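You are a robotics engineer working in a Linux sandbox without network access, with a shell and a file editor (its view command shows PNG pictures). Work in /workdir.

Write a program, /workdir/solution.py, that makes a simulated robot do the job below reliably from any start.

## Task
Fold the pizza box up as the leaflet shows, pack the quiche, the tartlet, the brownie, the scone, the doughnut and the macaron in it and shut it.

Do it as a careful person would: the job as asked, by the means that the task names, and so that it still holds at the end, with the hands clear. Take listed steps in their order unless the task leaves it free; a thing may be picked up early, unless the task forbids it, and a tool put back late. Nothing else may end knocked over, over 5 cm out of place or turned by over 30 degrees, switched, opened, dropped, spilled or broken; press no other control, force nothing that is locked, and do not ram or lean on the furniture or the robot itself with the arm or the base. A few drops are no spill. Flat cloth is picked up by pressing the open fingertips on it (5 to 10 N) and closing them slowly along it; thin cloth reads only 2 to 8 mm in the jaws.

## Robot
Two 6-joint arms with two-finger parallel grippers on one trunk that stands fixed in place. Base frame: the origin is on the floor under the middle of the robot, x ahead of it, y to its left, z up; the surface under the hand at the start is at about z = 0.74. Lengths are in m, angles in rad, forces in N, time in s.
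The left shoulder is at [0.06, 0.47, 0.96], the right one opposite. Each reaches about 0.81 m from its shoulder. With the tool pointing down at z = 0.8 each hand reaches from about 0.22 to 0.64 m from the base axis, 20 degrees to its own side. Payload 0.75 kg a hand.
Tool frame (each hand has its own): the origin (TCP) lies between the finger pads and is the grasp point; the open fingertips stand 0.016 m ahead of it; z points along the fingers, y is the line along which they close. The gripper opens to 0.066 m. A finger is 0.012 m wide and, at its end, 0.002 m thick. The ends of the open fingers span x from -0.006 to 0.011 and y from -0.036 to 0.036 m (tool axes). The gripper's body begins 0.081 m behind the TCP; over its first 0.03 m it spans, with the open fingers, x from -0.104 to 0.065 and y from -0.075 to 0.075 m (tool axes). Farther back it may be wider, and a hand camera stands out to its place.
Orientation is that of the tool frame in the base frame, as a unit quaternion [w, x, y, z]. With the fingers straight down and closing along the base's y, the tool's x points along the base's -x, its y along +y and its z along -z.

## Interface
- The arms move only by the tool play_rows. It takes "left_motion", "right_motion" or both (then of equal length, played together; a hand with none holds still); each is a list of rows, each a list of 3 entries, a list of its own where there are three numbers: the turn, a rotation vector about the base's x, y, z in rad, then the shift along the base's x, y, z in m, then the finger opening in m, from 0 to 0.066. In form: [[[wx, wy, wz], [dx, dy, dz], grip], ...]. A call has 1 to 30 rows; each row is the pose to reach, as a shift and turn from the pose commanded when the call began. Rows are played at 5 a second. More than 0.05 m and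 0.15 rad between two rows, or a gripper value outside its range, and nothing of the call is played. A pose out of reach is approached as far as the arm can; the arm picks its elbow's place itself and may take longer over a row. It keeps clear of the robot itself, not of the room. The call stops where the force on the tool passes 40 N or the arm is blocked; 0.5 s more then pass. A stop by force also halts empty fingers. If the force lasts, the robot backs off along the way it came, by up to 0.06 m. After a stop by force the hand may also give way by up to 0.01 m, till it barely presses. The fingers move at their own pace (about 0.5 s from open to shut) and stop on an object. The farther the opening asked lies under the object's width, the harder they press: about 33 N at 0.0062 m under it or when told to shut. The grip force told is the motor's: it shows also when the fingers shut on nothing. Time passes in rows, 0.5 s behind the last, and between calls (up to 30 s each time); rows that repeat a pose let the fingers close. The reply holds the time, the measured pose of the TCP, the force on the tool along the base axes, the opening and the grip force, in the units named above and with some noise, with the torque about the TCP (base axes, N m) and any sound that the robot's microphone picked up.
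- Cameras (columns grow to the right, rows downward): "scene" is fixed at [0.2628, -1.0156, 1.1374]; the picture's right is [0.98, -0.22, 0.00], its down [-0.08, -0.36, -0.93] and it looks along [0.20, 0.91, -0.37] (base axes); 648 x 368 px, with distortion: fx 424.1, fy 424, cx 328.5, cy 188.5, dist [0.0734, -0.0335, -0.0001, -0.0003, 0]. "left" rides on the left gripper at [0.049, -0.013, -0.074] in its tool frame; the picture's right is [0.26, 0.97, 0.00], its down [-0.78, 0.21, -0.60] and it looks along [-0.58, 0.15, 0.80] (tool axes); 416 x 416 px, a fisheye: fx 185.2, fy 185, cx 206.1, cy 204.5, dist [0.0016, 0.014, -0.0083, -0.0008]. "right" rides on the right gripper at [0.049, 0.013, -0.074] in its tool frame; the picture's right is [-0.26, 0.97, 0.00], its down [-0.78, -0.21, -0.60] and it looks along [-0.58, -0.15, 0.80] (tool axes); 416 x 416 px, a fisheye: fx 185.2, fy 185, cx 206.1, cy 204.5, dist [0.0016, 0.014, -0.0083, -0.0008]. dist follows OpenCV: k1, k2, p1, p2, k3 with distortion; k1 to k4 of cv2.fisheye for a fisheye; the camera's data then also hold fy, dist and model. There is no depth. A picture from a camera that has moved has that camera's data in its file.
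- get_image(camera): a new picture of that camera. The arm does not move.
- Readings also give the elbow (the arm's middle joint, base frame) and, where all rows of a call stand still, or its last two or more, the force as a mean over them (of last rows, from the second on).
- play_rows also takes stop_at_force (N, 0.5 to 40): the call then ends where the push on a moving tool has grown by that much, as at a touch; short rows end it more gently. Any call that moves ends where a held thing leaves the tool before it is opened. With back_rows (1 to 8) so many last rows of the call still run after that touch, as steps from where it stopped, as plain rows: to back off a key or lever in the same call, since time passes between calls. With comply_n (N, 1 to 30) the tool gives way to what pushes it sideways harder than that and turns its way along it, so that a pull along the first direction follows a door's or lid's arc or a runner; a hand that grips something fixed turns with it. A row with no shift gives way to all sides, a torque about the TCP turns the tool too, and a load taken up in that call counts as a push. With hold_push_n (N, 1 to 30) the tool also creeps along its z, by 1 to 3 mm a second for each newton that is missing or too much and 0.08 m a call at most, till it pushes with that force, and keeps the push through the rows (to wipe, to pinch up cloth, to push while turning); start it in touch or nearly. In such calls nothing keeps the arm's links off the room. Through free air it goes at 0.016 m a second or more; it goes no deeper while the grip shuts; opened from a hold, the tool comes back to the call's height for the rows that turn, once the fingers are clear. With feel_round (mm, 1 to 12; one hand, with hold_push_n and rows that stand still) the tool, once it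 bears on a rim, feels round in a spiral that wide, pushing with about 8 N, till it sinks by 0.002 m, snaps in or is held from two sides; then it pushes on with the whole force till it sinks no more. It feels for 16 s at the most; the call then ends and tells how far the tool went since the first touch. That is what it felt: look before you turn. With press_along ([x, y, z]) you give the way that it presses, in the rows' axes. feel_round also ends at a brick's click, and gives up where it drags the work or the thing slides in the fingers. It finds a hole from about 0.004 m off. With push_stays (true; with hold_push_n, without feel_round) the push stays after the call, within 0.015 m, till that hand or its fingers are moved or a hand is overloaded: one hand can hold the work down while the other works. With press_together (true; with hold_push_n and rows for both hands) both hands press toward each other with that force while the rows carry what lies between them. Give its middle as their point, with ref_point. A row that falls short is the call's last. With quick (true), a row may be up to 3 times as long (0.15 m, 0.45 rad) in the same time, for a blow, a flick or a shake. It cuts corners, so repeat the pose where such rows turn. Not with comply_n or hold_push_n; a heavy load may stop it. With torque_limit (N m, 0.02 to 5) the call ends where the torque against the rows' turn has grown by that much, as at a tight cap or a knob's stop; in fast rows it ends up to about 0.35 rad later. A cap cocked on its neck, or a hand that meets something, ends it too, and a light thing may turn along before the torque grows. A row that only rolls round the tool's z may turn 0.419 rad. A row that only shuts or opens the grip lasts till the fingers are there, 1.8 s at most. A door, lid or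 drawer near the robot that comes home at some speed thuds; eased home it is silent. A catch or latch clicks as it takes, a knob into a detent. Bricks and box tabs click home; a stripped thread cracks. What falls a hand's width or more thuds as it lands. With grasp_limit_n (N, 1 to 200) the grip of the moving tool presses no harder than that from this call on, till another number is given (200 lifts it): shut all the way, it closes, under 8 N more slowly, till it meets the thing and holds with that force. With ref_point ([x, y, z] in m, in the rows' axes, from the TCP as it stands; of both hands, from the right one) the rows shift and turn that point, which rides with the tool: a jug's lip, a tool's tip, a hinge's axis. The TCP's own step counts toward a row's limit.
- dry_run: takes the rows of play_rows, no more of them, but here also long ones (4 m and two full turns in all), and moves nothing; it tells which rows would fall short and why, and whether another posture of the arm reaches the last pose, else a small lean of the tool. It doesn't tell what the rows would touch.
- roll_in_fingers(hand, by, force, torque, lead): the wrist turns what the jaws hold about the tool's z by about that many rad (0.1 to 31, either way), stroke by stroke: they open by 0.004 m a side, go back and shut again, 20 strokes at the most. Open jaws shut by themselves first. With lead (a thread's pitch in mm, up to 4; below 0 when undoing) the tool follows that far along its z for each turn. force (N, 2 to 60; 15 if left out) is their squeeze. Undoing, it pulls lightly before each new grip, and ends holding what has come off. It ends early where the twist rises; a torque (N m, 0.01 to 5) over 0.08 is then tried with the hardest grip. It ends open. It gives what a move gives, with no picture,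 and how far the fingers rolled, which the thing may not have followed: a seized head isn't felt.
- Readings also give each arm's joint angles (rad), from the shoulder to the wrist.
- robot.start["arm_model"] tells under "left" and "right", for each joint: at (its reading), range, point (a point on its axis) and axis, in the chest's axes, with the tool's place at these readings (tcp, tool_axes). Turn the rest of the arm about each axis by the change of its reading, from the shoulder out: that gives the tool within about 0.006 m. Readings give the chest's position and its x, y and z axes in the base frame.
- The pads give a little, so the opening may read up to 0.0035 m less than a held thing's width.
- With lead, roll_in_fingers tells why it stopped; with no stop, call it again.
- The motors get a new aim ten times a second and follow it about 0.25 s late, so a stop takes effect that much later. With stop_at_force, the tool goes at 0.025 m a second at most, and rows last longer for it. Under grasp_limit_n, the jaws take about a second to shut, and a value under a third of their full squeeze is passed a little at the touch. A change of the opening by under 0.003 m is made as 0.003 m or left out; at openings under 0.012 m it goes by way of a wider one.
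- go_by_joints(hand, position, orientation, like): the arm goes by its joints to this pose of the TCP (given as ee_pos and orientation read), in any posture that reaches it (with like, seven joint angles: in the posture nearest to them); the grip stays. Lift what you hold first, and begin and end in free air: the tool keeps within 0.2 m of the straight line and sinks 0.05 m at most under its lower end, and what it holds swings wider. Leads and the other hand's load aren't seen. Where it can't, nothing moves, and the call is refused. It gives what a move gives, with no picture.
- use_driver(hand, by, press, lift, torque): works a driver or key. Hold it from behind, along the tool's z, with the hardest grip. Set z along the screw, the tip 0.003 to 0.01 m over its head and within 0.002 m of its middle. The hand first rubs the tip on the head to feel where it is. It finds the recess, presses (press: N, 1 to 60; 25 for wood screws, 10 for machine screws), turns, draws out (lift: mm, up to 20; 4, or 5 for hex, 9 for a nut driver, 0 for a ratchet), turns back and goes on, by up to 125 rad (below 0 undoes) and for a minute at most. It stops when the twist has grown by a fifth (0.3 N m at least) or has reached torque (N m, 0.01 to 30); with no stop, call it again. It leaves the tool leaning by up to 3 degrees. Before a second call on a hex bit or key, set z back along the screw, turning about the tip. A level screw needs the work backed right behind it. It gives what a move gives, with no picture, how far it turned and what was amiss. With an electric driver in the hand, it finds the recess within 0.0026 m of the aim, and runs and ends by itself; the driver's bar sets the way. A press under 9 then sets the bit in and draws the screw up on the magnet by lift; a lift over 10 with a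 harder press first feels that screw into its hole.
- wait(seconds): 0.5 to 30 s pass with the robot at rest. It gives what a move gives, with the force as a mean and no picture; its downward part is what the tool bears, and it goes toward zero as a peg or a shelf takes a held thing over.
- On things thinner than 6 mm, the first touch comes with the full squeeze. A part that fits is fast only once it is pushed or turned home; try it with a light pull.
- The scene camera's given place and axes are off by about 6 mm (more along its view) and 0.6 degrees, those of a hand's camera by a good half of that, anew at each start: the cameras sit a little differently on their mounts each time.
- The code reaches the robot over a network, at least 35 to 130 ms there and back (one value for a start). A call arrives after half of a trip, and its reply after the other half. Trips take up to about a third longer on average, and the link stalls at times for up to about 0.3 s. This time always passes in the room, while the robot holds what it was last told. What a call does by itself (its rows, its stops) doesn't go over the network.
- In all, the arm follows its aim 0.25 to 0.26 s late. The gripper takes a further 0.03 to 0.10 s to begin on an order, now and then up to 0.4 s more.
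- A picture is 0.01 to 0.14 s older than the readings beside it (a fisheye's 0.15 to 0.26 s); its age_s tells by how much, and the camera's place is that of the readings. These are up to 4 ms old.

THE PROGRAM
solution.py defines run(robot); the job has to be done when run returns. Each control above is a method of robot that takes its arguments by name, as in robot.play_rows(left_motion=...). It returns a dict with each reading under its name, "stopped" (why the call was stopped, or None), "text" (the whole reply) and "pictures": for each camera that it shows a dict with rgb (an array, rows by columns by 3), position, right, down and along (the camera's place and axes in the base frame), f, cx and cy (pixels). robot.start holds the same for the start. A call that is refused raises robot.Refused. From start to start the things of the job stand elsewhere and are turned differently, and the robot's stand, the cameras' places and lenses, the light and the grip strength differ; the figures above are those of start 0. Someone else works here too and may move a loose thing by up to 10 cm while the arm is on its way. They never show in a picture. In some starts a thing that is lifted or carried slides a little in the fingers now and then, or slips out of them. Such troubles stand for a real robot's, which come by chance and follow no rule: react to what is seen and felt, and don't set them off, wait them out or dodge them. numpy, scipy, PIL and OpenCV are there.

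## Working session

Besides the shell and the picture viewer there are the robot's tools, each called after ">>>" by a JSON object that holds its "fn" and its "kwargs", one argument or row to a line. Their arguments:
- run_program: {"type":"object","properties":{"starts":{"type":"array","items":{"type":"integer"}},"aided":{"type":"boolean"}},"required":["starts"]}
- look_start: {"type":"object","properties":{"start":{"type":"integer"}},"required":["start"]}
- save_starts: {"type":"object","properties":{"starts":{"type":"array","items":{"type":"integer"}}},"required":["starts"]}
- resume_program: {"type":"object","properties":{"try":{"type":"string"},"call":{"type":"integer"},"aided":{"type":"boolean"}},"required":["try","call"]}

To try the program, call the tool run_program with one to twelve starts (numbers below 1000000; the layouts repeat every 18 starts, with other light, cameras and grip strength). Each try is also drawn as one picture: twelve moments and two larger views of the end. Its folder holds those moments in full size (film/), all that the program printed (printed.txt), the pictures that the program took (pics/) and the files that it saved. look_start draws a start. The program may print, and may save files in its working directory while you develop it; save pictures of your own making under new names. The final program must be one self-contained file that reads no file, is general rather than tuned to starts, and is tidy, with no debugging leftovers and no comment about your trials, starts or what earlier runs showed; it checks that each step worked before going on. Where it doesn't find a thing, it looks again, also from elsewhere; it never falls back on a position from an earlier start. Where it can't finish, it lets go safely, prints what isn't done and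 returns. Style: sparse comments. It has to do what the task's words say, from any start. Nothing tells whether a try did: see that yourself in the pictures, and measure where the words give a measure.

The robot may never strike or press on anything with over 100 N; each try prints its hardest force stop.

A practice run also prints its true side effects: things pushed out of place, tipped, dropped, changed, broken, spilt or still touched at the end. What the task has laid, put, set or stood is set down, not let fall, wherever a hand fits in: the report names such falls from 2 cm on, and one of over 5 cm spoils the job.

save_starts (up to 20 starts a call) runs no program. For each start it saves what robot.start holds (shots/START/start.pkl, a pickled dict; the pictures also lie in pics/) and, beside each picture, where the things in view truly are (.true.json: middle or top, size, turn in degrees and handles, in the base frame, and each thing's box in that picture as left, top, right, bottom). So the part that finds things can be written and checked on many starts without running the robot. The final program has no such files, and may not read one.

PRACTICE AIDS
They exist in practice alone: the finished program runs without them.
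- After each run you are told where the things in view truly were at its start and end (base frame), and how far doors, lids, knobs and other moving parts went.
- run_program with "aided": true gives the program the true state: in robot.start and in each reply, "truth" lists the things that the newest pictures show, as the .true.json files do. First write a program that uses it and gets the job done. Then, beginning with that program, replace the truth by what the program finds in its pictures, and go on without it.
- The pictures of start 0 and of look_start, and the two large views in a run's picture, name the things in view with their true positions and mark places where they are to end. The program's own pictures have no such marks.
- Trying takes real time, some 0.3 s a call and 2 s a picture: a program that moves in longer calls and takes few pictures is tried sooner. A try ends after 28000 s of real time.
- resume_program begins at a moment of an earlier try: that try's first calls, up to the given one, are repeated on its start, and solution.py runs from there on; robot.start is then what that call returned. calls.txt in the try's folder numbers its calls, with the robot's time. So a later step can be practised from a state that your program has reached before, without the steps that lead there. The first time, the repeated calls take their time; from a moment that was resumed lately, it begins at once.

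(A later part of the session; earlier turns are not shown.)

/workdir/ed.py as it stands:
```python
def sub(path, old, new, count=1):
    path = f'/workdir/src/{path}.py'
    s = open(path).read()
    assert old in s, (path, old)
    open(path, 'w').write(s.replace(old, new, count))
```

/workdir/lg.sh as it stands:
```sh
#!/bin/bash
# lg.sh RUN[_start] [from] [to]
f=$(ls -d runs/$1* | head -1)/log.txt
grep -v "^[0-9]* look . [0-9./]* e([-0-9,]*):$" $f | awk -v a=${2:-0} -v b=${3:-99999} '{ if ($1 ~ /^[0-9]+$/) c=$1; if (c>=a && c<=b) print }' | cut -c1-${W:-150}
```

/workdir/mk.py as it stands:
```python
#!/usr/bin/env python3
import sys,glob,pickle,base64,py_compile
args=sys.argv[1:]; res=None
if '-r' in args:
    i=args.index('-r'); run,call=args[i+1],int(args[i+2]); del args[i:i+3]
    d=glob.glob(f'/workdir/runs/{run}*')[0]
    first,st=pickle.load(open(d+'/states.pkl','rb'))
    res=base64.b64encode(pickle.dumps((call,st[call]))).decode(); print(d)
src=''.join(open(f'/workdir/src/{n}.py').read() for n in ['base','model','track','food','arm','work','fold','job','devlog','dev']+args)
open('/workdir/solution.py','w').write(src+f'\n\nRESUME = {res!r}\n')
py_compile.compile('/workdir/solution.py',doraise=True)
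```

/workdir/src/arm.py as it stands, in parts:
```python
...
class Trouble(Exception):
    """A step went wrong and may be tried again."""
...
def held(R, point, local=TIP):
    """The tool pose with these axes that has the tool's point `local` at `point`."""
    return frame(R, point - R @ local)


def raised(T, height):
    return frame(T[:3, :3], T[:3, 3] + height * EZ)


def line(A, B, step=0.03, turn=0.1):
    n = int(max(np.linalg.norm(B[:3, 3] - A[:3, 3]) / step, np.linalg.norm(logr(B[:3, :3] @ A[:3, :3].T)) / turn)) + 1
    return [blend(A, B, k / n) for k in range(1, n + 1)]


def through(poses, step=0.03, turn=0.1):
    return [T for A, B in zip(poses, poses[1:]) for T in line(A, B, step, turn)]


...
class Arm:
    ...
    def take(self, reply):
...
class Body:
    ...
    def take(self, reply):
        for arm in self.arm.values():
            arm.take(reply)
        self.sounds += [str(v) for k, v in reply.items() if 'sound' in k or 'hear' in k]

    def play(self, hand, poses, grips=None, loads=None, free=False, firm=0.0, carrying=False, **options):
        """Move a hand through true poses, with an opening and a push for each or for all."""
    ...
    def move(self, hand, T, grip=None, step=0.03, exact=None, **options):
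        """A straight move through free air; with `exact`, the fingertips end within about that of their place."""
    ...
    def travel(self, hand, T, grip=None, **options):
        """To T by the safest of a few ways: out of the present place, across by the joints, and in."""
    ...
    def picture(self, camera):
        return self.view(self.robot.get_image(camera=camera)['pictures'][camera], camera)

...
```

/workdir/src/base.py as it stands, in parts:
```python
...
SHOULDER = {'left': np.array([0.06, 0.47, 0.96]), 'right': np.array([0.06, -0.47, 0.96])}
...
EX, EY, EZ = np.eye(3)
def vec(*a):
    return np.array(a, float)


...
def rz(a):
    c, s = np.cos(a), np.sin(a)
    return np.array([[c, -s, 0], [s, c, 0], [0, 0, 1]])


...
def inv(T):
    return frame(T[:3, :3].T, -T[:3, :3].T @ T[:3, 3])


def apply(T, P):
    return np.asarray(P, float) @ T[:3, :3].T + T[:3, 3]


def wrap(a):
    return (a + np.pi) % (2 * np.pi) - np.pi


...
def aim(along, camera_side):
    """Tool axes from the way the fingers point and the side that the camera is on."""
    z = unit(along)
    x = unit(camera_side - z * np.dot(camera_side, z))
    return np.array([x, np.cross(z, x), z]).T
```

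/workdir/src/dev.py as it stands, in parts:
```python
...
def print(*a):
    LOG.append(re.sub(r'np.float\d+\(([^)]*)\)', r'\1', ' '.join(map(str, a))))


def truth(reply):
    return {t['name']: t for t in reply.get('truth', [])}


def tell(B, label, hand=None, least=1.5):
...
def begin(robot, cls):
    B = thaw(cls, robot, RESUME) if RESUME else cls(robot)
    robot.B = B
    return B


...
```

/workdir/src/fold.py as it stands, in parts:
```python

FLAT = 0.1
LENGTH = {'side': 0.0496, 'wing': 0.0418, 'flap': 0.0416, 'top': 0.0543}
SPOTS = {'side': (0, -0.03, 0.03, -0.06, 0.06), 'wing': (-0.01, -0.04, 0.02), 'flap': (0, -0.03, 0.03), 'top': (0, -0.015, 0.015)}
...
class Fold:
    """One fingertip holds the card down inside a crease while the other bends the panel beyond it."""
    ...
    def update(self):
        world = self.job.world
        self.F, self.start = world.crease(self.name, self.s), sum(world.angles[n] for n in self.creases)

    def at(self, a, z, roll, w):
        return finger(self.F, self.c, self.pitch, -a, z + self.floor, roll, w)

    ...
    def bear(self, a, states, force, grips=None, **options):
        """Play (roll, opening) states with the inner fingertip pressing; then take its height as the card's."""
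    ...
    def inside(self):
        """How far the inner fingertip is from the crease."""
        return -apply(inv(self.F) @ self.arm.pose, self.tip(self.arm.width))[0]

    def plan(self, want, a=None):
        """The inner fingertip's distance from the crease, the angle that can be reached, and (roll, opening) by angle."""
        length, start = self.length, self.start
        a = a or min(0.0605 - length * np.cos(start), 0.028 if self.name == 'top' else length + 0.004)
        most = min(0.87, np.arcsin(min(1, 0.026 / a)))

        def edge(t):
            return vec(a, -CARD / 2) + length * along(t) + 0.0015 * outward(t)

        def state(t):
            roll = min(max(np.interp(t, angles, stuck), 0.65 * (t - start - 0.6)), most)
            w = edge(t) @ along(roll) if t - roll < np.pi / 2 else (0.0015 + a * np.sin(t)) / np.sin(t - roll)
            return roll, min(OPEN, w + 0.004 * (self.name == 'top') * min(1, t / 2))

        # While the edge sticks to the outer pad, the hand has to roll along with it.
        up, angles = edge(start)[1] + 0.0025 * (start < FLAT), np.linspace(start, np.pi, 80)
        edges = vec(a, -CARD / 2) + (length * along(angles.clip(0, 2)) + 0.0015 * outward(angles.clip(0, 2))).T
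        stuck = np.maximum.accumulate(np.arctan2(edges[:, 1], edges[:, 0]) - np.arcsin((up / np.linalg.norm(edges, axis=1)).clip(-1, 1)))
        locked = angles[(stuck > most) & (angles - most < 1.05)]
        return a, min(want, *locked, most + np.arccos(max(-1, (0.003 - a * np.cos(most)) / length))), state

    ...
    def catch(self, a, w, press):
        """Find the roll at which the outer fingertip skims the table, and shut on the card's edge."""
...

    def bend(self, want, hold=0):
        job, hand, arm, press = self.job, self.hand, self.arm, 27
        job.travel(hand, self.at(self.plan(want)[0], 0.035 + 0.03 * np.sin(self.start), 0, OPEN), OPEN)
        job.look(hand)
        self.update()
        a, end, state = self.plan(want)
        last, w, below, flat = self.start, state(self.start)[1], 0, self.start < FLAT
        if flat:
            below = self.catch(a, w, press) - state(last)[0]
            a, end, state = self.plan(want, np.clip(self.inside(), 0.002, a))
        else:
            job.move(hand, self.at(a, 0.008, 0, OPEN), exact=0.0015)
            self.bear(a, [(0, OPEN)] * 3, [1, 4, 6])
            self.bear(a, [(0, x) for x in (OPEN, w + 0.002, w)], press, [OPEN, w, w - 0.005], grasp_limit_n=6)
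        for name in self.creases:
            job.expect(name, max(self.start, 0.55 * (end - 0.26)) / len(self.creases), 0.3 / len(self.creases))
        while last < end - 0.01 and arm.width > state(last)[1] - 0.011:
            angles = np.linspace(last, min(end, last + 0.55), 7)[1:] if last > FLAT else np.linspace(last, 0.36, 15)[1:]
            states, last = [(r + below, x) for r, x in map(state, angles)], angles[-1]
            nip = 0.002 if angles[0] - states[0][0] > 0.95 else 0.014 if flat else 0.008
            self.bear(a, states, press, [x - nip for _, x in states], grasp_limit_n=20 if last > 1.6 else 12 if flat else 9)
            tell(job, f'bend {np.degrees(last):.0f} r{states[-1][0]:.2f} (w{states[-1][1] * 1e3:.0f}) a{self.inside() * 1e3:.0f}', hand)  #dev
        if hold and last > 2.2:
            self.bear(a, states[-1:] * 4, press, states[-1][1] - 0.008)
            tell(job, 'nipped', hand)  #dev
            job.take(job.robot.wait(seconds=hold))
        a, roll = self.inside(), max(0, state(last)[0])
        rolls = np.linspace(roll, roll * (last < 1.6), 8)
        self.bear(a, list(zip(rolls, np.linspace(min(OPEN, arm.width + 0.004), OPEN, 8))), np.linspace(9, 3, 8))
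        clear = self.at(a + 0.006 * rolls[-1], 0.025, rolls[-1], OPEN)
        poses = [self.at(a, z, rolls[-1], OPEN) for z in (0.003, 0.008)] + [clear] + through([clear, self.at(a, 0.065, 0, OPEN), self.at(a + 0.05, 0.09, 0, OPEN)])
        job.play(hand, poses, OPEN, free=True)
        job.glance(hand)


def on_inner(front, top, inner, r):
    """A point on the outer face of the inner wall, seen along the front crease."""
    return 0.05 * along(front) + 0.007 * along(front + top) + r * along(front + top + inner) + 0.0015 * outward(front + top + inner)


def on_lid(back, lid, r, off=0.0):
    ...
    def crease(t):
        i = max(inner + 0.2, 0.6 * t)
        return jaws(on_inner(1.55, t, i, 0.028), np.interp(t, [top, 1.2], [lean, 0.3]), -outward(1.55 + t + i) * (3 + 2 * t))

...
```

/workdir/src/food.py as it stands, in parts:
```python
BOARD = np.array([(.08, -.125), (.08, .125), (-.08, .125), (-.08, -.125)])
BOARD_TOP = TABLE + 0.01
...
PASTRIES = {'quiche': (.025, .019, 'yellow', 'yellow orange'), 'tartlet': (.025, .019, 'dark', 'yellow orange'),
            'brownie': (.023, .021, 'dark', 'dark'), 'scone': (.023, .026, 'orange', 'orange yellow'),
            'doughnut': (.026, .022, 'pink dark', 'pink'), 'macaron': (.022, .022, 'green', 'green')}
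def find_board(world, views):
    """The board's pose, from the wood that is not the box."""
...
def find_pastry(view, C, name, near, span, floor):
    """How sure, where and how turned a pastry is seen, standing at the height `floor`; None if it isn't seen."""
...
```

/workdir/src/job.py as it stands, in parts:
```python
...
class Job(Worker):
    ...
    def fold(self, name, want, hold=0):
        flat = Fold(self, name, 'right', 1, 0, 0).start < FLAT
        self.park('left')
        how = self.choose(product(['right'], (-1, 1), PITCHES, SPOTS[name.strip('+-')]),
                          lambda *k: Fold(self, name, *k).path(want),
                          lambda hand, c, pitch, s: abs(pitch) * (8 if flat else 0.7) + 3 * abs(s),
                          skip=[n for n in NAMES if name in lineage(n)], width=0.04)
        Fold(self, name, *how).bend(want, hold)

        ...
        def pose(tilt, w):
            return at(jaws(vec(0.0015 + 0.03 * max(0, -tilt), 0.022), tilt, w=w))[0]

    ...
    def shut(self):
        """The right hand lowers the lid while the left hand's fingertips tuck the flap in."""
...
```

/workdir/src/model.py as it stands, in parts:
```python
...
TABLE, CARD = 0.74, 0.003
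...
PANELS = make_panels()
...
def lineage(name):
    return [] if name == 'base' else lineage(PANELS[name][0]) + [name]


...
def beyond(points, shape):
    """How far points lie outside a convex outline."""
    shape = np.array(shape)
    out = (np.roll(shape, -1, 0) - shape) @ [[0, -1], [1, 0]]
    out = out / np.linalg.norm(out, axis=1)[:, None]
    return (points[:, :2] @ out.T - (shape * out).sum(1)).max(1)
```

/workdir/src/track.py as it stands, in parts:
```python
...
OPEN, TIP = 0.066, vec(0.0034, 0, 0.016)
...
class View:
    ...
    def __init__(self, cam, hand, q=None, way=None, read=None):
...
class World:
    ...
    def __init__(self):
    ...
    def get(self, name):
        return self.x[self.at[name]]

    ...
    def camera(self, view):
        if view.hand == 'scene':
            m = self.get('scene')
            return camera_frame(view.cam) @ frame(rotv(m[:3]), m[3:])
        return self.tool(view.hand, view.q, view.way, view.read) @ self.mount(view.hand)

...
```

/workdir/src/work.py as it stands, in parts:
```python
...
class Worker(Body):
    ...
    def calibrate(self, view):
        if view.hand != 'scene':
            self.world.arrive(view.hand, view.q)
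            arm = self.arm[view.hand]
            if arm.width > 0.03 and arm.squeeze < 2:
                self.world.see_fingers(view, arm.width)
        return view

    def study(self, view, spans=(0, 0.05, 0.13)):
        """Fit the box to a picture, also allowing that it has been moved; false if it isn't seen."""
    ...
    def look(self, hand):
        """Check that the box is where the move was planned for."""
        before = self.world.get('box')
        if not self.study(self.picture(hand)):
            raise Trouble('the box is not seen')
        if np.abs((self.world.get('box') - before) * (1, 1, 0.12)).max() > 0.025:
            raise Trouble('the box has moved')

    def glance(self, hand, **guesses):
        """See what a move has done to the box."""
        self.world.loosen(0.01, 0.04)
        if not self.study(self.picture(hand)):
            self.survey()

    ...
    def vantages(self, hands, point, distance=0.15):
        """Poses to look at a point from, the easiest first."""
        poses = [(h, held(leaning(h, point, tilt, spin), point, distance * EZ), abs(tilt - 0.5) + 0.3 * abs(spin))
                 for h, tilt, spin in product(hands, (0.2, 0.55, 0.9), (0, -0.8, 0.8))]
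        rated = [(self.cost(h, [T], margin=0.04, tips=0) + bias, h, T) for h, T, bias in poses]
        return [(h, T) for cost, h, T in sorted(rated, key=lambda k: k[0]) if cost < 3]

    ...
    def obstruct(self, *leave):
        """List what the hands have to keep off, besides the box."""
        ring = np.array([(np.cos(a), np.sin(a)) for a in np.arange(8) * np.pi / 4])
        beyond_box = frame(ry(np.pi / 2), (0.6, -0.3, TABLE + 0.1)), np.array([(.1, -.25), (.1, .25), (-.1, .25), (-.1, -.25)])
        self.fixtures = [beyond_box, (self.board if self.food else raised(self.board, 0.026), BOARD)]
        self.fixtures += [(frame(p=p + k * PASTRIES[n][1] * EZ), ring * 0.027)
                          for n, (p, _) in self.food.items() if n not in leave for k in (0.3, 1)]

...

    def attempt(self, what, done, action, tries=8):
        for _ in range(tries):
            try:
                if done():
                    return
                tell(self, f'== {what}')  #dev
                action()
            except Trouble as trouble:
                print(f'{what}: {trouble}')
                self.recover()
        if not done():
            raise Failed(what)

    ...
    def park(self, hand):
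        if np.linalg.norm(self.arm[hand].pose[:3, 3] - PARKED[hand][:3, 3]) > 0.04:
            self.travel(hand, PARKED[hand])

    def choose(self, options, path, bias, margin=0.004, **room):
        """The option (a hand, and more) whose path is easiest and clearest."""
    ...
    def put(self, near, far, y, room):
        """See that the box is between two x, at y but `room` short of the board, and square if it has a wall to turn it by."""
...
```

```bash
cd /workdir; cat > /tmp/p.py <<'EOF'
from ed import sub
sub('fold', "FLAT = 0.1\n", "FLAT = 0.42\n")
sub('fold', """        self.F, self.start = world.crease(self.name, self.s), sum(world.angles[n] for n in self.creases)
""", """        self.F, self.rest = world.crease(self.name, self.s), sum(world.angles[n] for n in self.creases)
        self.flat = self.rest < FLAT
        self.start = np.clip(self.rest, 0, 0.12) if self.flat else self.rest
""")
sub('fold', "0.0025 * (start < FLAT)", "0.0025 * self.flat")
old = open('/workdir/src/fold.py').read()
i, j = old.index("    def bend(self, want, hold=0):"), old.index("def on_inner(")
new = '''    def bend(self, want, hold=0):
        job, hand, arm, press = self.job, self.hand, self.arm, 20 if 'lid' in lineage(self.name) else 27
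        job.travel(hand, self.at(self.plan(want)[0], 0.035 + 0.03 * np.sin(self.rest), 0, OPEN), OPEN)
        job.look(hand)
        self.update()
        a, end, state = self.plan(want)
        last, w, below = self.start, state(self.start)[1], 0
        if self.flat:
            below = self.catch(a, w, press) - state(last)[0]
            a, end, state = self.plan(want, np.clip(self.inside(), 0.002, a))
        else:
            job.move(hand, self.at(a, 0.008, 0, OPEN), exact=0.0015)
            self.bear(a, [(0, OPEN)] * 3, [1, 4, 6])
            self.bear(a, [(0, x) for x in (OPEN, w + 0.002, w)], press, [OPEN, w, w - 0.005], grasp_limit_n=6)
        holding = True
        while holding and last < end - 0.01:
            angles = np.linspace(last, min(end, last + 0.55), 7)[1:] if last > 0.3 else np.linspace(last, 0.36, 15)[1:]
            states, last = [(r + below, x) for r, x in map(state, angles)], angles[-1]
            nip = 0.002 if angles[0] - states[0][0] > 0.95 else 0.016 if self.flat else 0.008
            self.expect(last)
            self.bear(a, states, press, [x - nip for _, x in states], grasp_limit_n=20 if last > 1.6 else 12 if self.flat else 9)
            tell(job, f'bend {np.degrees(last):.0f} r{states[-1][0]:.2f} (w{states[-1][1] * 1e3:.0f}) a{self.inside() * 1e3:.0f}', hand)  #dev
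            holding = arm.squeeze > 3 or arm.width > states[-1][1] - 0.012
        if not holding:
            self.expect(angles[0])
        elif hold and last > 2.2:
            self.bear(a, states[-1:] * 4, press, states[-1][1] - 0.008)
            tell(job, 'nipped', hand)  #dev
            job.take(job.robot.wait(seconds=hold))
        self.release(max(0, state(last)[0]), last > 1.6)
        job.glance(hand)

    def expect(self, bent):
        """Where the panel should spring back to."""
        rest, n = max(self.rest, 0.55 * (bent - 0.26)), len(self.creases)
        for name in self.creases:
            self.job.expect(name, rest / n, (0.3 if bent > 0.6 else 0.1) / n)

    def release(self, roll, unroll):
        """Lift the fingertips before the jaws open, so that the inner one doesn't dig into the card."""
        a, w, end = self.inside(), min(OPEN, self.arm.width + 0.003), 0 if unroll else roll
        states = [(0.002, roll, w), (0.005, roll, w)] + list(np.linspace((0.0055, roll, w), (0.0055, end, OPEN), 8))
        away = [self.at(a + 0.006 * end, 0.025, end, OPEN), self.at(a, 0.065, 0, OPEN), self.at(a + 0.05, 0.09, 0, OPEN)]
        away = [self.at(a, 0.009, end, OPEN), away[0]] + through(away)
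        self.job.play(self.hand, [self.at(a, *k) for k in states] + away, [k[2] for k in states] + [OPEN] * len(away), free=True)


'''
open('/workdir/src/fold.py','w').write(old[:i]+new+old[j:])
sub('job', "        flat = Fold(self, name, 'right', 1, 0, 0).start < FLAT\n", "        flat = Fold(self, name, 'right', 1, 0, 0).flat\n")
sub('work', "def attempt(self, what, done, action, tries=8):", "def attempt(self, what, done, action, tries=12):")
EOF
python3 /tmp/p.py 2>&1 || PYTHONPATH=/workdir python3 /tmp/p.py; ./mk.py main -r 062 383
```

```text
/workdir/runs/062_start3
```

>>> {"fn": "resume_program", "kwargs": {
  "try": "062_start3",
  "call": 383,
  "aided": true
}}

```text
start 3: the program ran to its end; ended at 1235 s after 350 calls; force stops 0; side effects: none; picture: runs/065_start3/film.png
truly, at the start (base frame, m): pizza box middle [0.416, -0.166, 0.741], turned 151.0 degrees; quiche middle [0.541, 0.125, 0.759], turned 76.0 degrees; pizza box inside top [0.415, -0.168, 0.743], turned 151.0 degrees; tartlet middle [0.561, 0.205, 0.759], turned 76.0 degrees; brownie middle [0.461, 0.145, 0.76], turned 76.0 degrees; scone middle [0.481, 0.225, 0.763], turned 76.0 degrees; doughnut middle [0.382, 0.165, 0.761], turned 76.0 degrees; macaron middle [0.402, 0.245, 0.761], turned 76.0 degrees; pizza box right side middle [0.309, -0.107, 0.741], turned to 0.0 degrees (shut 90.0, open 0.0); pizza box right front ear middle [0.371, 0.004, 0.741], turned to 0.0 degrees (shut 90.0, open 0.0); pizza box right back ear middle [0.248, -0.218, 0.741], turned to 0.0 degrees (shut 90.0, open 0.0); pizza box front wall middle [0.477, -0.055, 0.741], turned to -0.0 degrees (shut 90.0, open 0.0); pizza box wall top middle [0.49, -0.03, 0.741], turned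 to -0.0 degrees (shut 90.0, open 0.0); pastry board middle [0.471, 0.185, 0.745], turned 76.0 degrees; pizza box inner wall middle [0.504, -0.006, 0.741], turned to 0.0 degrees (shut 90.0, open 0.0); pizza box back wall middle [0.354, -0.277, 0.741], turned to -0.0 degrees (shut 90.0, open 0.0)
truly, at the end (base frame, m): pizza box middle [0.363, -0.077, 0.741], turned 178.0 degrees; quiche middle [0.541, 0.125, 0.759], turned 76.0 degrees; pizza box inside top [0.363, -0.078, 0.743], turned 178.0 degrees; tartlet middle [0.561, 0.205, 0.759], turned 76.0 degrees; brownie middle [0.461, 0.145, 0.76], turned 76.0 degrees; scone middle [0.481, 0.225, 0.763], turned 76.0 degrees; doughnut middle [0.382, 0.165, 0.761], turned 76.0 degrees; macaron middle [0.402, 0.245, 0.761], turned 76.0 degrees; pizza box back wall middle [0.359, -0.179, 0.767], turned to 89.4 degrees (shut 90.0, open 0.0); pizza box wall top middle [0.366, 0.022, 0.792], turned to 80.8 degrees (shut 90.0, open 0.0); pizza box inner wall middle [0.366, 0.018, 0.768], turned to 98.3 degrees (shut 90.0, open 0.0); pizza box front wall middle [0.366, 0.025, 0.767], turned to 89.5 degrees (shut 90.0, open 0.0); pizza box lid flap middle [0.366, 0.014, 0.764], turned to 87.6 degrees (shut 90.0, open 0.0); pizza box lid middle [0.362, -0.082, 0.788], turned to 92.5 degrees (shut 90.0, open 0.0); pizza box left side middle [0.459, -0.08, 0.767], turned to 89.4 degrees (shut 90.0, open 0.0); pizza box right lid wing middle [0.272, -0.077, 0.768], turned to 95.2 degrees (shut 90.0, open 0.0)
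truly, parts that move: pizza box right side turns from 90 (shut) to 0 (open) degrees: 0 at the start, 0 to 89.1 on the way, 89 at the end; pizza box right front ear turns from 90 (shut) to 0 (open) degrees: 0 at the start, 0 to 89.6 on the way, 89.6 at the end; pizza box right back ear turns from 90 (shut) to 0 (open) degrees: 0 at the start, 0 to 91.4 on the way, 89.6 at the end; pizza box front wall turns from 90 (shut) to 0 (open) degrees: -0 at the start, -0 to 89.7 on the way, 89.5 at the end; pizza box wall top turns from 90 (shut) to 0 (open) degrees: -0 at the start, -0 to 81.8 on the way, 80.8 at the end; pizza box inner wall turns from 90 (shut) to 0 (open) degrees: 0 at the start, 0 to 98.3 on the way, 98.3 at the end; pizza box back wall turns from 90 (shut) to 0 (open) degrees: -0 at the start, -0.4 to 90.6 on the way, 89.4 at the end; pizza box left side turns from 90 (shut) to 0 (open) degrees: 88.8 at the start, 88.8 to 89.4 on the way, 89.4 at the end
733 calls, cpu 68
  doubts {'side+': (88, 88), 'front ear+': (82, 82)}
  doubts {'side+': (88, 88), 'front ear+': (81, 81)}
  stop right in row 5 (right hand): the held thing left the tool;
  doubts {'side-': (89, 89), 'wing+': (91, 91), 'back': (12, 12)}
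```

View /workdir/runs/065_start3/film.png

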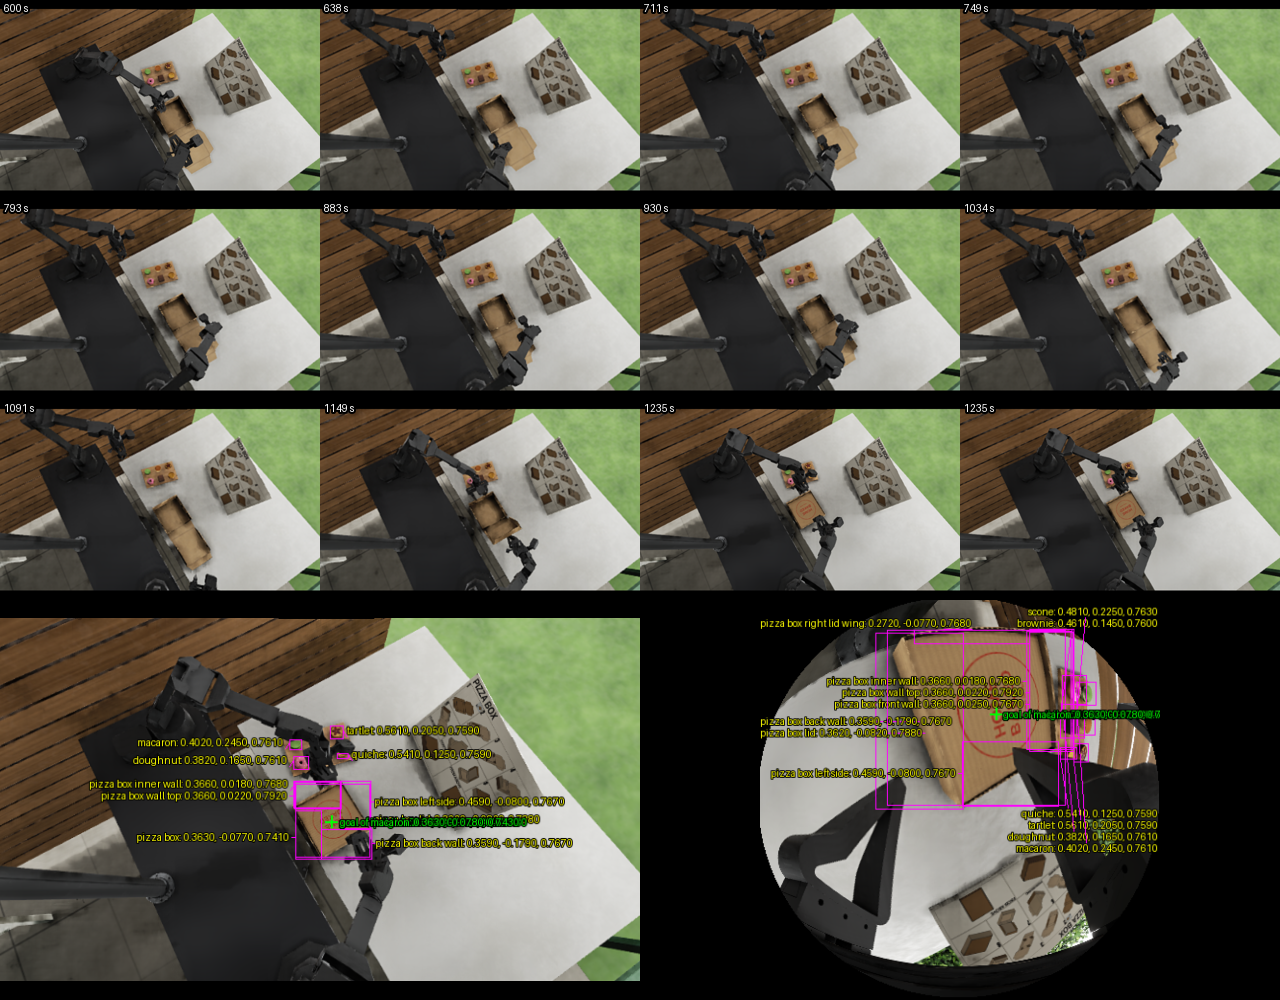

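```bash
cd /workdir; ./lg.sh 065 | sed -E 's/\[(be|fe)[^]]*\] ?//g; s/\[top[^]]*\] ?//g' | grep -v "^[0-9]* look . [0-9./]* e([-0-9,]*) *:$" | grep -v doubts | cut -c1-135
```

```text
  wall (137, 92.0, 85.0, 104.0) (111, 9.0, -7.0, -7.0)
389 look l 0.80/316 e(5,6,1) [front~92 lead -1] [inner~104 lead -1 !]: s+=89 s-=89 be+=88 be-=88 front=90 top=82 inner=97 box(388,-13
389 == wing-:
  chose right side- -1 0.0 cost 0.00 strain 0.00
394 look r 0.86/191 e(5,7,1) [inner~104 !]: fe-=90
398 put at [ 0.415 -0.13   0.   ]: box(411,-136,742,-2,t0) r(-1,0,-1) w40 g0 F(1,-1,-2)
399 look r 0.88/190 e(4,7,1) [inner~104 !]:
  chose right 1 0.0 0.02 cost 0.24 strain 0.18
407 catch -0.045 floor 0.0 (w61) a14: r(-4,1,-1) w59 g7 F(-6,2,26)
408 bend 21 r0.22 (w55) a14: w-=22 r(-1,1,1) w57 g12 F(-5,-1,27)
409 bend 52 r0.65 (w51) a11: w-=7 box(406,-137,742,-2,t0) r(2,1,-3) w37 g0 F(2,1,14)
411 look r 0.60/257 0.60/257 0.60/257 e(0,2,1) [w-~9 lead 3]:
411 == wing-:
  chose right 1 0.0 0.02 cost 0.29 strain 0.23
414 look r 0.58/289 0.59/289 0.57/291 e(4,2,0):
417 catch -0.045 floor 0.2 (w61) a14: r(-3,-1,-1) w57 g8 F(-5,2,20)
418 bend 21 r0.13 (w55) a15: w-=21 r(-0,-1,0) w56 g10 F(-5,-2,24)
419 bend 52 r0.55 (w51) a10: w-=52 r(-3,0,0) w47 g7 F(-5,1,19)
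420 bend 77 r0.87 (w46) a5: w-=60 r(-7,1,-2) w38 g10 F(-6,1,15)
422 look r 0.57/278 0.57/278 0.57/277 e(0,8,1) [w-~30 lead 1]: w-=27 box(409,-137,742,-2,t0)
425 look r 0.77/165 e(3,7,1) [w-~29 lead -1]:
425 == wing-:
  chose right 1 0.0 -0.01 cost 0.59 strain 0.08
432 bend 60 r0.33 (w54) a22: w-=58 r(-1,-1,0) w51 g9 F(-2,-2,22)
433 bend 92 r0.66 (w44) a21: w-=91 r(-1,-1,-1) w39 g4 F(-0,-0,18)
434 bend 123 r0.87 (w28) a16: w-=116 r(-7,-0,-1) w24 g0 F(-7,-1,17)
435 bend 155 r0.87 (w12) a20: w-=140 box(412,-137,742,-2,t0) r(-3,-1,-1) w10 g0 F(-4,0,17)
436 bend 157 r0.87 (w11) a22: box(416,-137,742,-2,t0) r(-1,-1,-0) w10 g1 F(-3,-1,18)
438 look r 0.59/287 0.60/287 0.60/287 e(1,6,1) [w-~79 lead 24]: w-=77 box(420,-138,742,-2,t0)
438 == wing-:
  chose right 1 0.0 -0.01 cost 0.05 strain 0.02
441 look r 0.58/269 0.58/269 0.58/269 e(3,8,1) :
447 bend 111 r0.02 (w47) a43: w-=89 r(-2,-0,0) w46 g2 F(-5,-0,22)
448 bend 143 r0.33 (w35) a43: w-=138 r(-2,0,1) w34 g3 F(-3,1,21)
449 bend 174 r0.60 (w10) a39: w-=172 r(-6,1,-1) w7 g0 F(-6,-1,22)
450 bend 178 r0.60 (w6) a39: w-=169 r(-8,0,1) w10 g0 F(-10,0,26)
452 look r 0.56/229 0.56/229 0.56/228 e(1,5,1) [w-~97 lead 17]: w-=96
452 == wing+:
  chose right -1 -0.15 0.02 cost 2.61 strain 1.01
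455 look r 0.48/208 0.59/257 0.48/210 e(6,7,0) :
458 catch -0.045 floor 1.4 (w61) a16: r(1,-1,-0) w58 g5 F(6,-1,10)
459 bend 21 r0.21 (w57) a14: r(-6,-0,-3) w41 g0 F(-1,-0,14)
461 look r 0.65/224 e(2,10,1) [w+~2 lead 3]:
464 look r 0.94/123 e(2,8,1) [w+~0 lead 9]:
464 == wing+:
  chose right -1 -0.15 0.02 cost 2.58 strain 1.00
467 look r 0.55/206 0.55/207 0.55/206 e(1,9,1) :
472 catch -0.045 floor -1.2 (w61) a17: r(0,-1,-1) w58 g8 F(4,-1,9)
473 bend 21 r0.20 (w58) a16: r(-5,-1,-2) w44 g0 F(-1,-1,16)
475 look r 0.62/240 e(-1,8,1) [w+~2 lead 4]:
475 == wing+:
  chose right -1 -0.15 0.02 cost 2.60 strain 1.01
479 look r 0.54/212 0.54/212 0.55/212 e(2,9,1) :
483 catch -0.045 floor 0.9 (w61) a18: box(423,-137,742,-2,t0) r(1,-0,-2) w60 g4 F(5,0,11)
484 bend 21 r0.18 (w59) a18: w+=19 r(0,0,0) w59 g10 F(6,0,13)
485 bend 52 r0.58 (w54) a16: w+=3 r(-3,0,-3) w40 g0 F(5,2,9)
487 look r 0.72/239 e(1,9,1) [w+~6 lead 3]:
490 look r 0.94/123 e(2,9,1) [w+~4 lead 13]:
490 == wing+:
  chose right -1 -0.15 0.02 cost 2.57 strain 1.00
493 look r 0.58/203 0.58/203 0.59/203 e(3,9,1) :
497 catch -0.045 floor 1.5 (w61) a16: r(1,-0,-1) w59 g5 F(7,2,10)
498 bend 21 r0.16 (w57) a17: w+=20 r(-0,-1,0) w58 g10 F(4,1,12)
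499 bend 52 r0.57 (w53) a17: box(419,-138,742,-4,t0) r(-7,-3,-3) w38 g0 F(2,0,6)
501 look r 0.74/241 e(2,8,1) [w+~12 lead 3 !]:
504 look r 0.93/122 e(1,8,1) [w+~16 lead 4]:
504 == wing+:
  chose right -1 -0.15 0.02 cost 2.28 strain 0.93
508 look r 0.57/207 0.57/206 0.50/207 e(2,7,1) :
513 catch -0.045 floor 0.7 (w61) a16: r(1,-1,-2) w56 g5 F(5,-0,7)
514 bend 21 r0.13 (w56) a9: w+=31 r(-0,-3,-1) w41 g4 F(3,0,9)
515 bend 52 r0.53 (w52) a13: w+=53 box(417,-136,742,-7,t0) r(-3,-4,-4) w37 g2 F(6,0,8)
517 look r 0.70/236 e(0,7,1) [w+~18 lead -1 !]: w+=24
520 look r 0.93/120 e(1,7,1) [w+~22 lead 2]:
523 look r 0.94/128 e(2,10,2) [w+~20 lead 2]:
523 == wing+:
  chose right -1 -0.15 0.02 cost 2.06 strain 0.80
527 look r 0.50/230 0.53/240 0.58/235 e(-1,6,1) :
530 catch -0.045 floor -4.9 (w61) a18: r(-1,-1,-1) w56 g8 F(2,-1,13)
531 bend 21 r0.12 (w58) a10: w+=39 r(2,-0,1) w47 g6 F(4,1,10)
532 bend 52 r0.51 (w54) a11: w+=60 r(0,-1,-1) w38 g4 F(6,2,10)
533 bend 79 r0.87 (w47) a13: w+=77 box(412,-134,742,-10,t0) r(1,-1,-1) w33 g8 F(6,2,14)
535 look r 0.74/233 e(3,8,1) [w+~33 lead -1]: w+=36 box(408,-135,742,-10,t0)
538 look r 0.93/120 e(3,8,1) [w+~33 lead 0]:
541 look r 0.94/134 e(4,9,1) [w+~35 lead 0]:
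541 == wing+:
  chose right side- -1 0.0 cost 0.00 strain 0.00
544 look r 0.85/188 e(5,9,1) [inner~103 !]:
548 put at [ 0.412 -0.13   0.   ]: box(409,-139,742,-2,t0) r(-1,1,-0) w40 g0 F(0,0,-1)
549 look r 0.89/193 e(2,8,1) [inner~103 !]:
  chose right -1 -0.3 0.02 cost 1.60 strain 0.69
558 bend 67 r0.30 (w53) a26: w+=74 r(-3,-1,-1) w46 g1 F(0,-2,15)
559 bend 98 r0.58 (w40) a23: w+=101 r(0,-1,-2) w32 g0 F(6,-0,10)
560 bend 130 r0.71 (w21) a24: w+=123 r(3,1,1) w19 g0 F(6,1,17)
561 bend 159 r0.87 (w11) a27: w+=142 box(405,-139,742,-2,t0) r(1,-0,-0) w12 g0 F(6,0,17)
563 look r 0.81/275 e(5,8,1) [w+~79 lead 30]: w+=80 box(397,-141,742,-2,t0)
563 == wing+:
  chose right -1 -0.45 0.02 cost 0.75 strain 0.37
571 bend 111 r0.02 (w47) a48: w+=93 r(-2,-2,-1) w48 g9 F(4,1,13)
572 bend 143 r0.33 (w35) a46: w+=111 box(392,-139,742,-3,t0) r(0,-2,1) w34 g3 F(3,0,11)
573 bend 174 r0.60 (w9) a41: w+=138 box(385,-137,742,-6,t0) r(6,-3,2) w8 g4 F(8,1,17)
574 bend 178 r0.60 (w6) a45: w+=128 box(380,-136,742,-7,t0) r(2,-3,0) w6 g7 F(6,0,17)
576 look r 0.85/198 e(3,8,1) [w+~79 lead 28]: w+=79 box(375,-133,741,-7,t0)
576 == wing+:
  chose right side- -1 0.0 cost 0.00 strain 0.00
583 put at [ 0.385 -0.13   0.   ]: box(382,-138,742,-1,t0) r(1,1,-0) w40 g0 F(-0,0,-1)
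  chose right -1 -0.45 0.02 cost 0.77 strain 0.39
591 bend 110 r0.02 (w47) a44: w+=85 r(1,-1,-0) w47 g0 F(4,0,12)
592 bend 142 r0.33 (w36) a44: w+=122 box(378,-137,742,-2,t0) r(1,-1,0) w34 g1 F(6,1,10)
593 bend 173 r0.60 (w10) a41: w+=145 box(372,-134,742,-4,t0) r(6,-1,2) w10 g13 F(8,0,17)
  stop right in row 5 (right hand): the held thing left the tool;
595 bend 178 r0.60 (w6) a47: w+=123 box(359,-132,742,-6,t0) r(-1,-1,-2) w3 g0 F(5,-0,18)
597 look r 0.85/202 e(1,7,1) [w+~80 lead 26]: w+=80 box(354,-130,741,-6,t0)
597 == wing+:
  chose right side- -1 0.0 cost 0.00 strain 0.00
604 put at [ 0.385 -0.13   0.   ]: box(384,-137,742,-1,t0) r(2,0,-3) w40 g0 F(0,1,-2)
  chose right -1 -0.45 0.02 cost 0.75 strain 0.38
612 bend 111 r0.02 (w47) a43: w+=86 r(2,1,0) w46 g0 F(6,2,13)
613 bend 143 r0.33 (w35) a44: w+=127 r(2,0,1) w34 g1 F(8,1,11)
614 bend 175 r0.60 (w9) a43: w+=161 box(380,-137,742,-2,t0) r(5,0,3) w11 g19 F(7,0,18)
615 bend 178 r0.60 (w6) a48: box(373,-138,742,-1,t0) r(1,-0,1) w11 g18 F(3,1,20)
617 look r 0.85/209 e(-0,5,1) [w+~90 lead 26]: w+=91 box(368,-133,741,-4,t0)
617 == flap:
  chose right side- -1 0.0 cost 0.00 strain 0.00
624 put at [ 0.385 -0.13   0.   ]: box(384,-138,742,-1,t0) r(1,-1,1) w40 g0 F(-1,-0,-1)
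  chose right -1 0.0 0 cost 0.20 strain 0.20
632 catch -0.045 floor -0.5 (w61) a16: r(-1,-2,-1) w59 g4 F(3,-3,7)
633 bend 21 r0.21 (w56) a15: flap=22 r(-3,-1,1) w57 g10 F(-4,-2,25)
634 bend 52 r0.63 (w52) a10: flap=52 r(-3,-4,1) w48 g6 F(1,-5,16)
635 bend 71 r0.87 (w48) a4: box(385,-132,742,-2,t0) r(-6,-8,-4) w38 g10 F(-0,-4,13)
637 look r 0.89/86 e(3,9,1) [flap~29 lead 1]: flap=24
640 look r 0.73/123 e(13,7,2) [flap~27 lead 1]:
643 look r 0.59/230 0.79/235 e(10,6,1) [flap~24 lead 20]:
643 == flap:
  chose right -1 0.0 0 cost 0.18 strain 0.18
650 bend 56 r0.34 (w55) a21: flap=57 r(-4,0,-1) w53 g6 F(-4,1,21)
651 bend 87 r0.69 (w46) a20: flap=96 r(-4,1,-2) w37 g2 F(-2,1,16)
652 bend 100 r0.84 (w41) a15: flap=102 r(-5,-5,-3) w32 g0 F(-2,-3,14)
654 look r 0.86/93 e(4,11,1) [flap~53 lead 0]: flap=53 box(382,-129,742,-1,t0)
657 look r 0.74/130 e(15,9,1) [flap~44 lead 1 !]:
660 look r 0.68/252 e(18,10,4) [flap~49 lead 34]:
660 == lifting the lid:
  chose right side- -1 0.0 cost 0.00 strain 0.00
663 look r 0.85/194 e(3,10,2) [s+~83 !] :
667 put at [ 0.375 -0.08   0.   ]: box(372,-90,742,-2,t0) r(-1,1,-0) w40 g0 F(0,-0,-1)
  chose left 0 0.6 0 cost 0.60 strain 0.00
677 on wall: l(-2,0,-1) w66 g0 F(-3,1,14)
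  chose right -1 0.0 cost 0.31 strain 0.31
680 look r 0.58/287 0.57/286 0.45/176 e(6,5,1) :
682 gripped: r(0,-0,0) w13 g0 F(1,-0,-1)
686 look r 0.76/209 e(2,6,2) [back~13 lead 40]: fe+=90
686 == shut:
  chose left 0 0.6 0 cost 0.60 strain 0.00
693 on wall: l(0,0,-1) w66 g0 F(-0,-2,14)
  chose right -1 0.0 cost 0.00 strain 0.00
696 look r 0.56/241 0.51/236 0.57/237 e(5,4,2) :
699 lid 34: lid=5 r(1,-1,-1) w0 g17 F(2,-1,-1)
700 lid 69: lid=12 r(2,-1,1) w10 g0 F(-1,-2,-2)
701 lid 109: be+=89 be-=89 back=88 r(2,-0,0) w66 g0 F(-1,-3,1)
702 lid 126: back=90 lid=29 r(3,-3,-0) w66 g0 F(-1,-4,1)
703 lid 143: lid=47 r(3,-1,1) w65 g0 F(-2,-3,2)
705 lid 155: lid=57 box(370,-86,741,-2,t0) r(0,1,3) w66 g1 F(-1,-1,4)
  chose left -1 -0.15 cost 0.45 strain 0.30
709 look l 0.84/229 e(5,12,1) [back~85 !] [lid~68 !]: lid=60
712 in: lid=58 flap=74 l(3,4,-1) w0 g26 F(-2,4,0) r(-3,3,3) w66 g0 F(-1,-3,3)
714 down 71: lid=60 flap=85 box(374,-77,741,-3,t0) l(6,5,-2) w0 g26 F(3,2,-1) r(6,-3,6) w66 g1 F(-3,-6,12)
716 down 74: lid=63 flap=88 l(6,5,-2) w0 g26 F(2,4,-2) r(7,-1,7) w66 g1 F(-3,-8,17)
718 down 77: lid=65 flap=91 l(6,6,-1) w0 g26 F(2,4,-3) r(7,-0,7) w66 g2 F(-3,-10,19)
720 down 80: be+=91 be-=91 lid=68 flap=97 box(373,-73,741,-2,t0) l(4,4,-1) w0 g25 F(2,4,-5) r(7,2,8) w66 g1 F(-2,-9,25)
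721 more: l(4,5,-3) w0 g26 F(3,4,-6) r(6,1,10) w66 g2 F(-4,-11,32)
724 look l 0.83/299 e(7,3,2) : lid=92 flap=89 box(364,-77,741,-1,t0)
726 press: be+=90 be-=90 l(-1,6,-10) w0 g26 F(-1,2,4) r(-3,1,-10) w66 g1 F(3,-2,13)
728 right off: l(-1,5,-10) w0 g26 F(-3,2,5) r(0,1,2) w66 g0 F(2,2,0)
730 look l 0.89/348 e(1,5,1) [lid~86 lead 8 !]:
732 look l 0.90/358 e(1,5,1) [lid~85 !]:
733 look s 0.92/470 e(1,9,0) [lid~84 !]:
```

```bash
cd /workdir; cat > /tmp/p.py <<'EOF'
import sys; sys.path.insert(0,'/workdir')
from ed import sub
sub('work', "if arm.width > 0.03 and arm.squeeze < 2:", "if min(arm.width, arm.grip) > 0.03 and arm.squeeze < 2:")
sub('job', """    def __init__(self, robot):
        super().__init__(robot)
        self.packed = []

""", "")
sub('job', "class Job(Worker):", "class Job(Packer):")
sub('job', """        tell(self, '== shut')  #dev
""", """        self.pack_all()
        tell(self, '== shut')  #dev
""")
sub('job', "PACKING = 0.355, 0.38, -0.08, 0.14\n", "")
EOF
python3 /tmp/p.py
cat > src/pack.py <<'EOF'


PACKING = 0.355, 0.38, -0.08, 0.14
PLACES = {name: vec(u, v) for name, (v, u) in zip(PASTRIES, product((-0.058, -0.005, 0.049), (0.036, -0.036)))}
CARRY = TABLE + 0.062


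def grasp(point, heading, tilt):
    """The tool round a pastry that stands at `point`, with its fingers pointing down and toward `heading`."""
    out = rz(heading) @ EX
    R = aim(out * np.sin(tilt) - EZ * np.cos(tilt), -out)
    return held(R, point + 0.0115 * EZ, vec(0.003, 0, 0.011))


def carried(T, point):
    return raised(T, CARRY - point[2])


class Packer(Worker):
    """Finding the pastries and setting them in the box with the left hand."""

    def floor(self, point):
        for T, shape, z in ((self.world.box, PANELS['base'][3], TABLE + CARD), (self.board, BOARD, BOARD_TOP)):
            if beyond(apply(inv(T), [point]), shape)[0] < 0:
                return z
        return TABLE

    def sight(self, view, name, near, span):
        """Note where a pastry stands, if this picture shows it within `span` of `near`."""
        self.food.pop(name, None)
        for span in (span, 0.0):
            found = find_pastry(view, self.world.camera(view), name, near[:2], span, self.floor(near))
            if found is None:
                return False
            near = found[1]
        self.food[name] = found[1:]
        spotted(self, name, found)  #dev
        return True

    def find_food(self, names):
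        """Look at the board, the box and the table round them, till these pastries are found."""
        board, box = self.board[:3, 3], self.world.box[:3, 3]
        points = [board, box, (board + box) / 2] + [board + 0.13 * rz(a) @ EX for a in (0, 1.57, 3.14)]
        self.park('right')
        for point in points:
            for _, T in self.vantages(['left'], point, 0.13)[:1]:
                self.travel('left', T, OPEN)
                view = self.calibrate(self.picture('left'))
                if point is board:
                    self.board = find_board(self.world, [view])
                if point is box:
                    self.study(view)
                names = [name for name in names if not self.sight(view, name, point, 0.12)]
                self.obstruct()
            if not names:
                return
        raise Trouble('not found: ' + ', '.join(names))

    def in_box(self, name):
        return apply(inv(self.world.box), self.food[name][0])[:2]

    def packed(self, name, slack=0.015):
        if name not in self.food:
            self.find_food([n for n in PASTRIES if n not in self.food])
        return np.linalg.norm(self.in_box(name) - self.place_for(name)) < slack and np.abs(self.in_box(name)).max() < 0.07

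    def place_for(self, name):
        """The pastry's place in the box, or the nearest that is free."""
        places = np.array(list(product(np.linspace(-0.036, 0.036, 13), np.linspace(-0.062, 0.052, 39))))
        costs = np.linalg.norm(places - PLACES[name], axis=1)
        for other in set(self.food) - {name}:
            apart = np.linalg.norm((places - self.in_box(other)) * (0.85, 1), axis=1)
            costs += 20 * (PASTRIES[name][0] + PASTRIES[other][0] + 0.003 - apart).clip(0)
        return places[costs.argmin()]

    def pack(self, name):
        arm, wide = self.arm['left'], 2 * PASTRIES[name][0] + 0.009

        def place():
            return apply(self.world.box, (*self.place_for(name), CARD / 2))

        def setting(hand, spin, tilt):
            T = grasp(place(), self.world.get('box')[2] - np.pi / 2 + spin, tilt)
            return [carried(T, place()), raised(T, 0.025), raised(T, 0.001)]

        def taking(hand, heading, tilt):
            point, turn = self.food[name]
            T = grasp(point, heading + wrap(4 * (turn - heading)) / 4 * (name == 'brownie'), tilt)
            return [carried(T, point), raised(T, 0.025), T]

        self.put(*PACKING)
        self.park('right')
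        self.obstruct(name)
        tilts = np.arange(0, 0.76, 0.075)
        to = self.choose(product(['left'], (0, 0.15, 0.3), tilts), setting, lambda hand, spin, tilt: spin + 0.3 * tilt, width=wide, tips=0)
        out = np.arctan2(*(self.food[name][0] - SHOULDER['left'])[1::-1])
        how = self.choose(product(['left'], out + np.arange(-1.2, 1.21, 0.3), tilts), taking,
                          lambda hand, heading, tilt: 0.3 * abs(heading - out) + 8 * (tilt - to[2])**2, tips=0)
        self.travel('left', taking(*how)[0], OPEN)
        point = self.food[name][0]
        if not self.sight(self.calibrate(self.picture('left')), name, point, 0.0) or np.linalg.norm(self.food[name][0] - point) > 0.025:
            raise Trouble('it has moved')
        (above, _, T), point = taking(*how), self.food.pop(name)[0]
        self.move('left', above)
        self.move('left', T, step=0.015, exact=0.002)
        self.play('left', [T] * 9, 0.0, grasp_limit_n=3.5)
        tell(self, 'gripped', 'left')  #dev
        try:
            self.carry(line(T, above, 0.012) + line(above, setting(*to)[0], 0.025))
            self.look('left')
            above, _, T = setting(*to)
            self.carry(line(arm.goal, above, 0.01))
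            self.carry(line(above, T, 0.012) + [T])
            tell(self, 'set', 'left')  #dev
        except Trouble:
            self.set_down(above if arm.pose[2, 3] > CARRY else T)
            raise
        self.play('left', [T] * 4 + line(T, raised(above, 0.02), 0.015), min(OPEN, arm.width + 0.009), free=True)
        view = self.picture('left')
        self.study(view)
        self.sight(view, name, place(), 0.03)

    def carry(self, poses):
        for path in ([], poses):
            self.play('left', path, free=True, carrying=True)
            if self.arm['left'].width < 0.03:
                raise Trouble('it has slipped from the fingers')

    def set_down(self, T):
        pass

    def pack_all(self):
        for name in PASTRIES:
            self.attempt(name, partial(self.packed, name), partial(self.pack, name), 4)
EOF
sed -i "s/'work','fold','job'/'work','fold','pack','job'/" mk.py
cat >> src/dev.py <<'EOF'


def spotted(B, name, found):
    t = truth(B.robot.log[-1][2]).get(name)
    s = f'{B.robot.count} see {name} {found[0]:.2f} ({found[1][0]*1e3:.0f},{found[1][1]*1e3:.0f},{found[1][2]*1e3:.0f})'
    if t:
        s += ' e(%.0f,%.0f) z%.0f tilt%.0f' % (*((found[1] - t['centre'])[:2] * 1e3), t['centre'][2] * 1e3, t['tilt'])
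        if name == 'brownie':
            s += ' turn e%.0f' % (np.degrees(wrap(4 * (found[2] - np.radians(t['yaw'])))) / 4)
    print(s)
EOF
cat > src/m2.py <<'EOF'


def job(robot):
    B = begin(robot, Job)
    B.pack_all()
    tell(B, '== shut')
    B.shut()
EOF
./mk.py m2 -r 065 686; grep -n "fold','job\|'pack'" *.py | head
```

```text
/workdir/runs/065_start3
lib.py:4:    src=''.join(open(f'/workdir/src/{n}.py').read() for n in ('base','model','track','food','arm','work','fold','job','devlog','dev')+mods)
mk.py:9:src=''.join(open(f'/workdir/src/{n}.py').read() for n in ['base','model','track','food','arm','work','fold','pack','job','devlog','dev']+args)
t20.py:3:src=''.join(open(f'/workdir/src/{n}.py').read() for n in ['base','model','track','food','arm','work','fold','job'])
```

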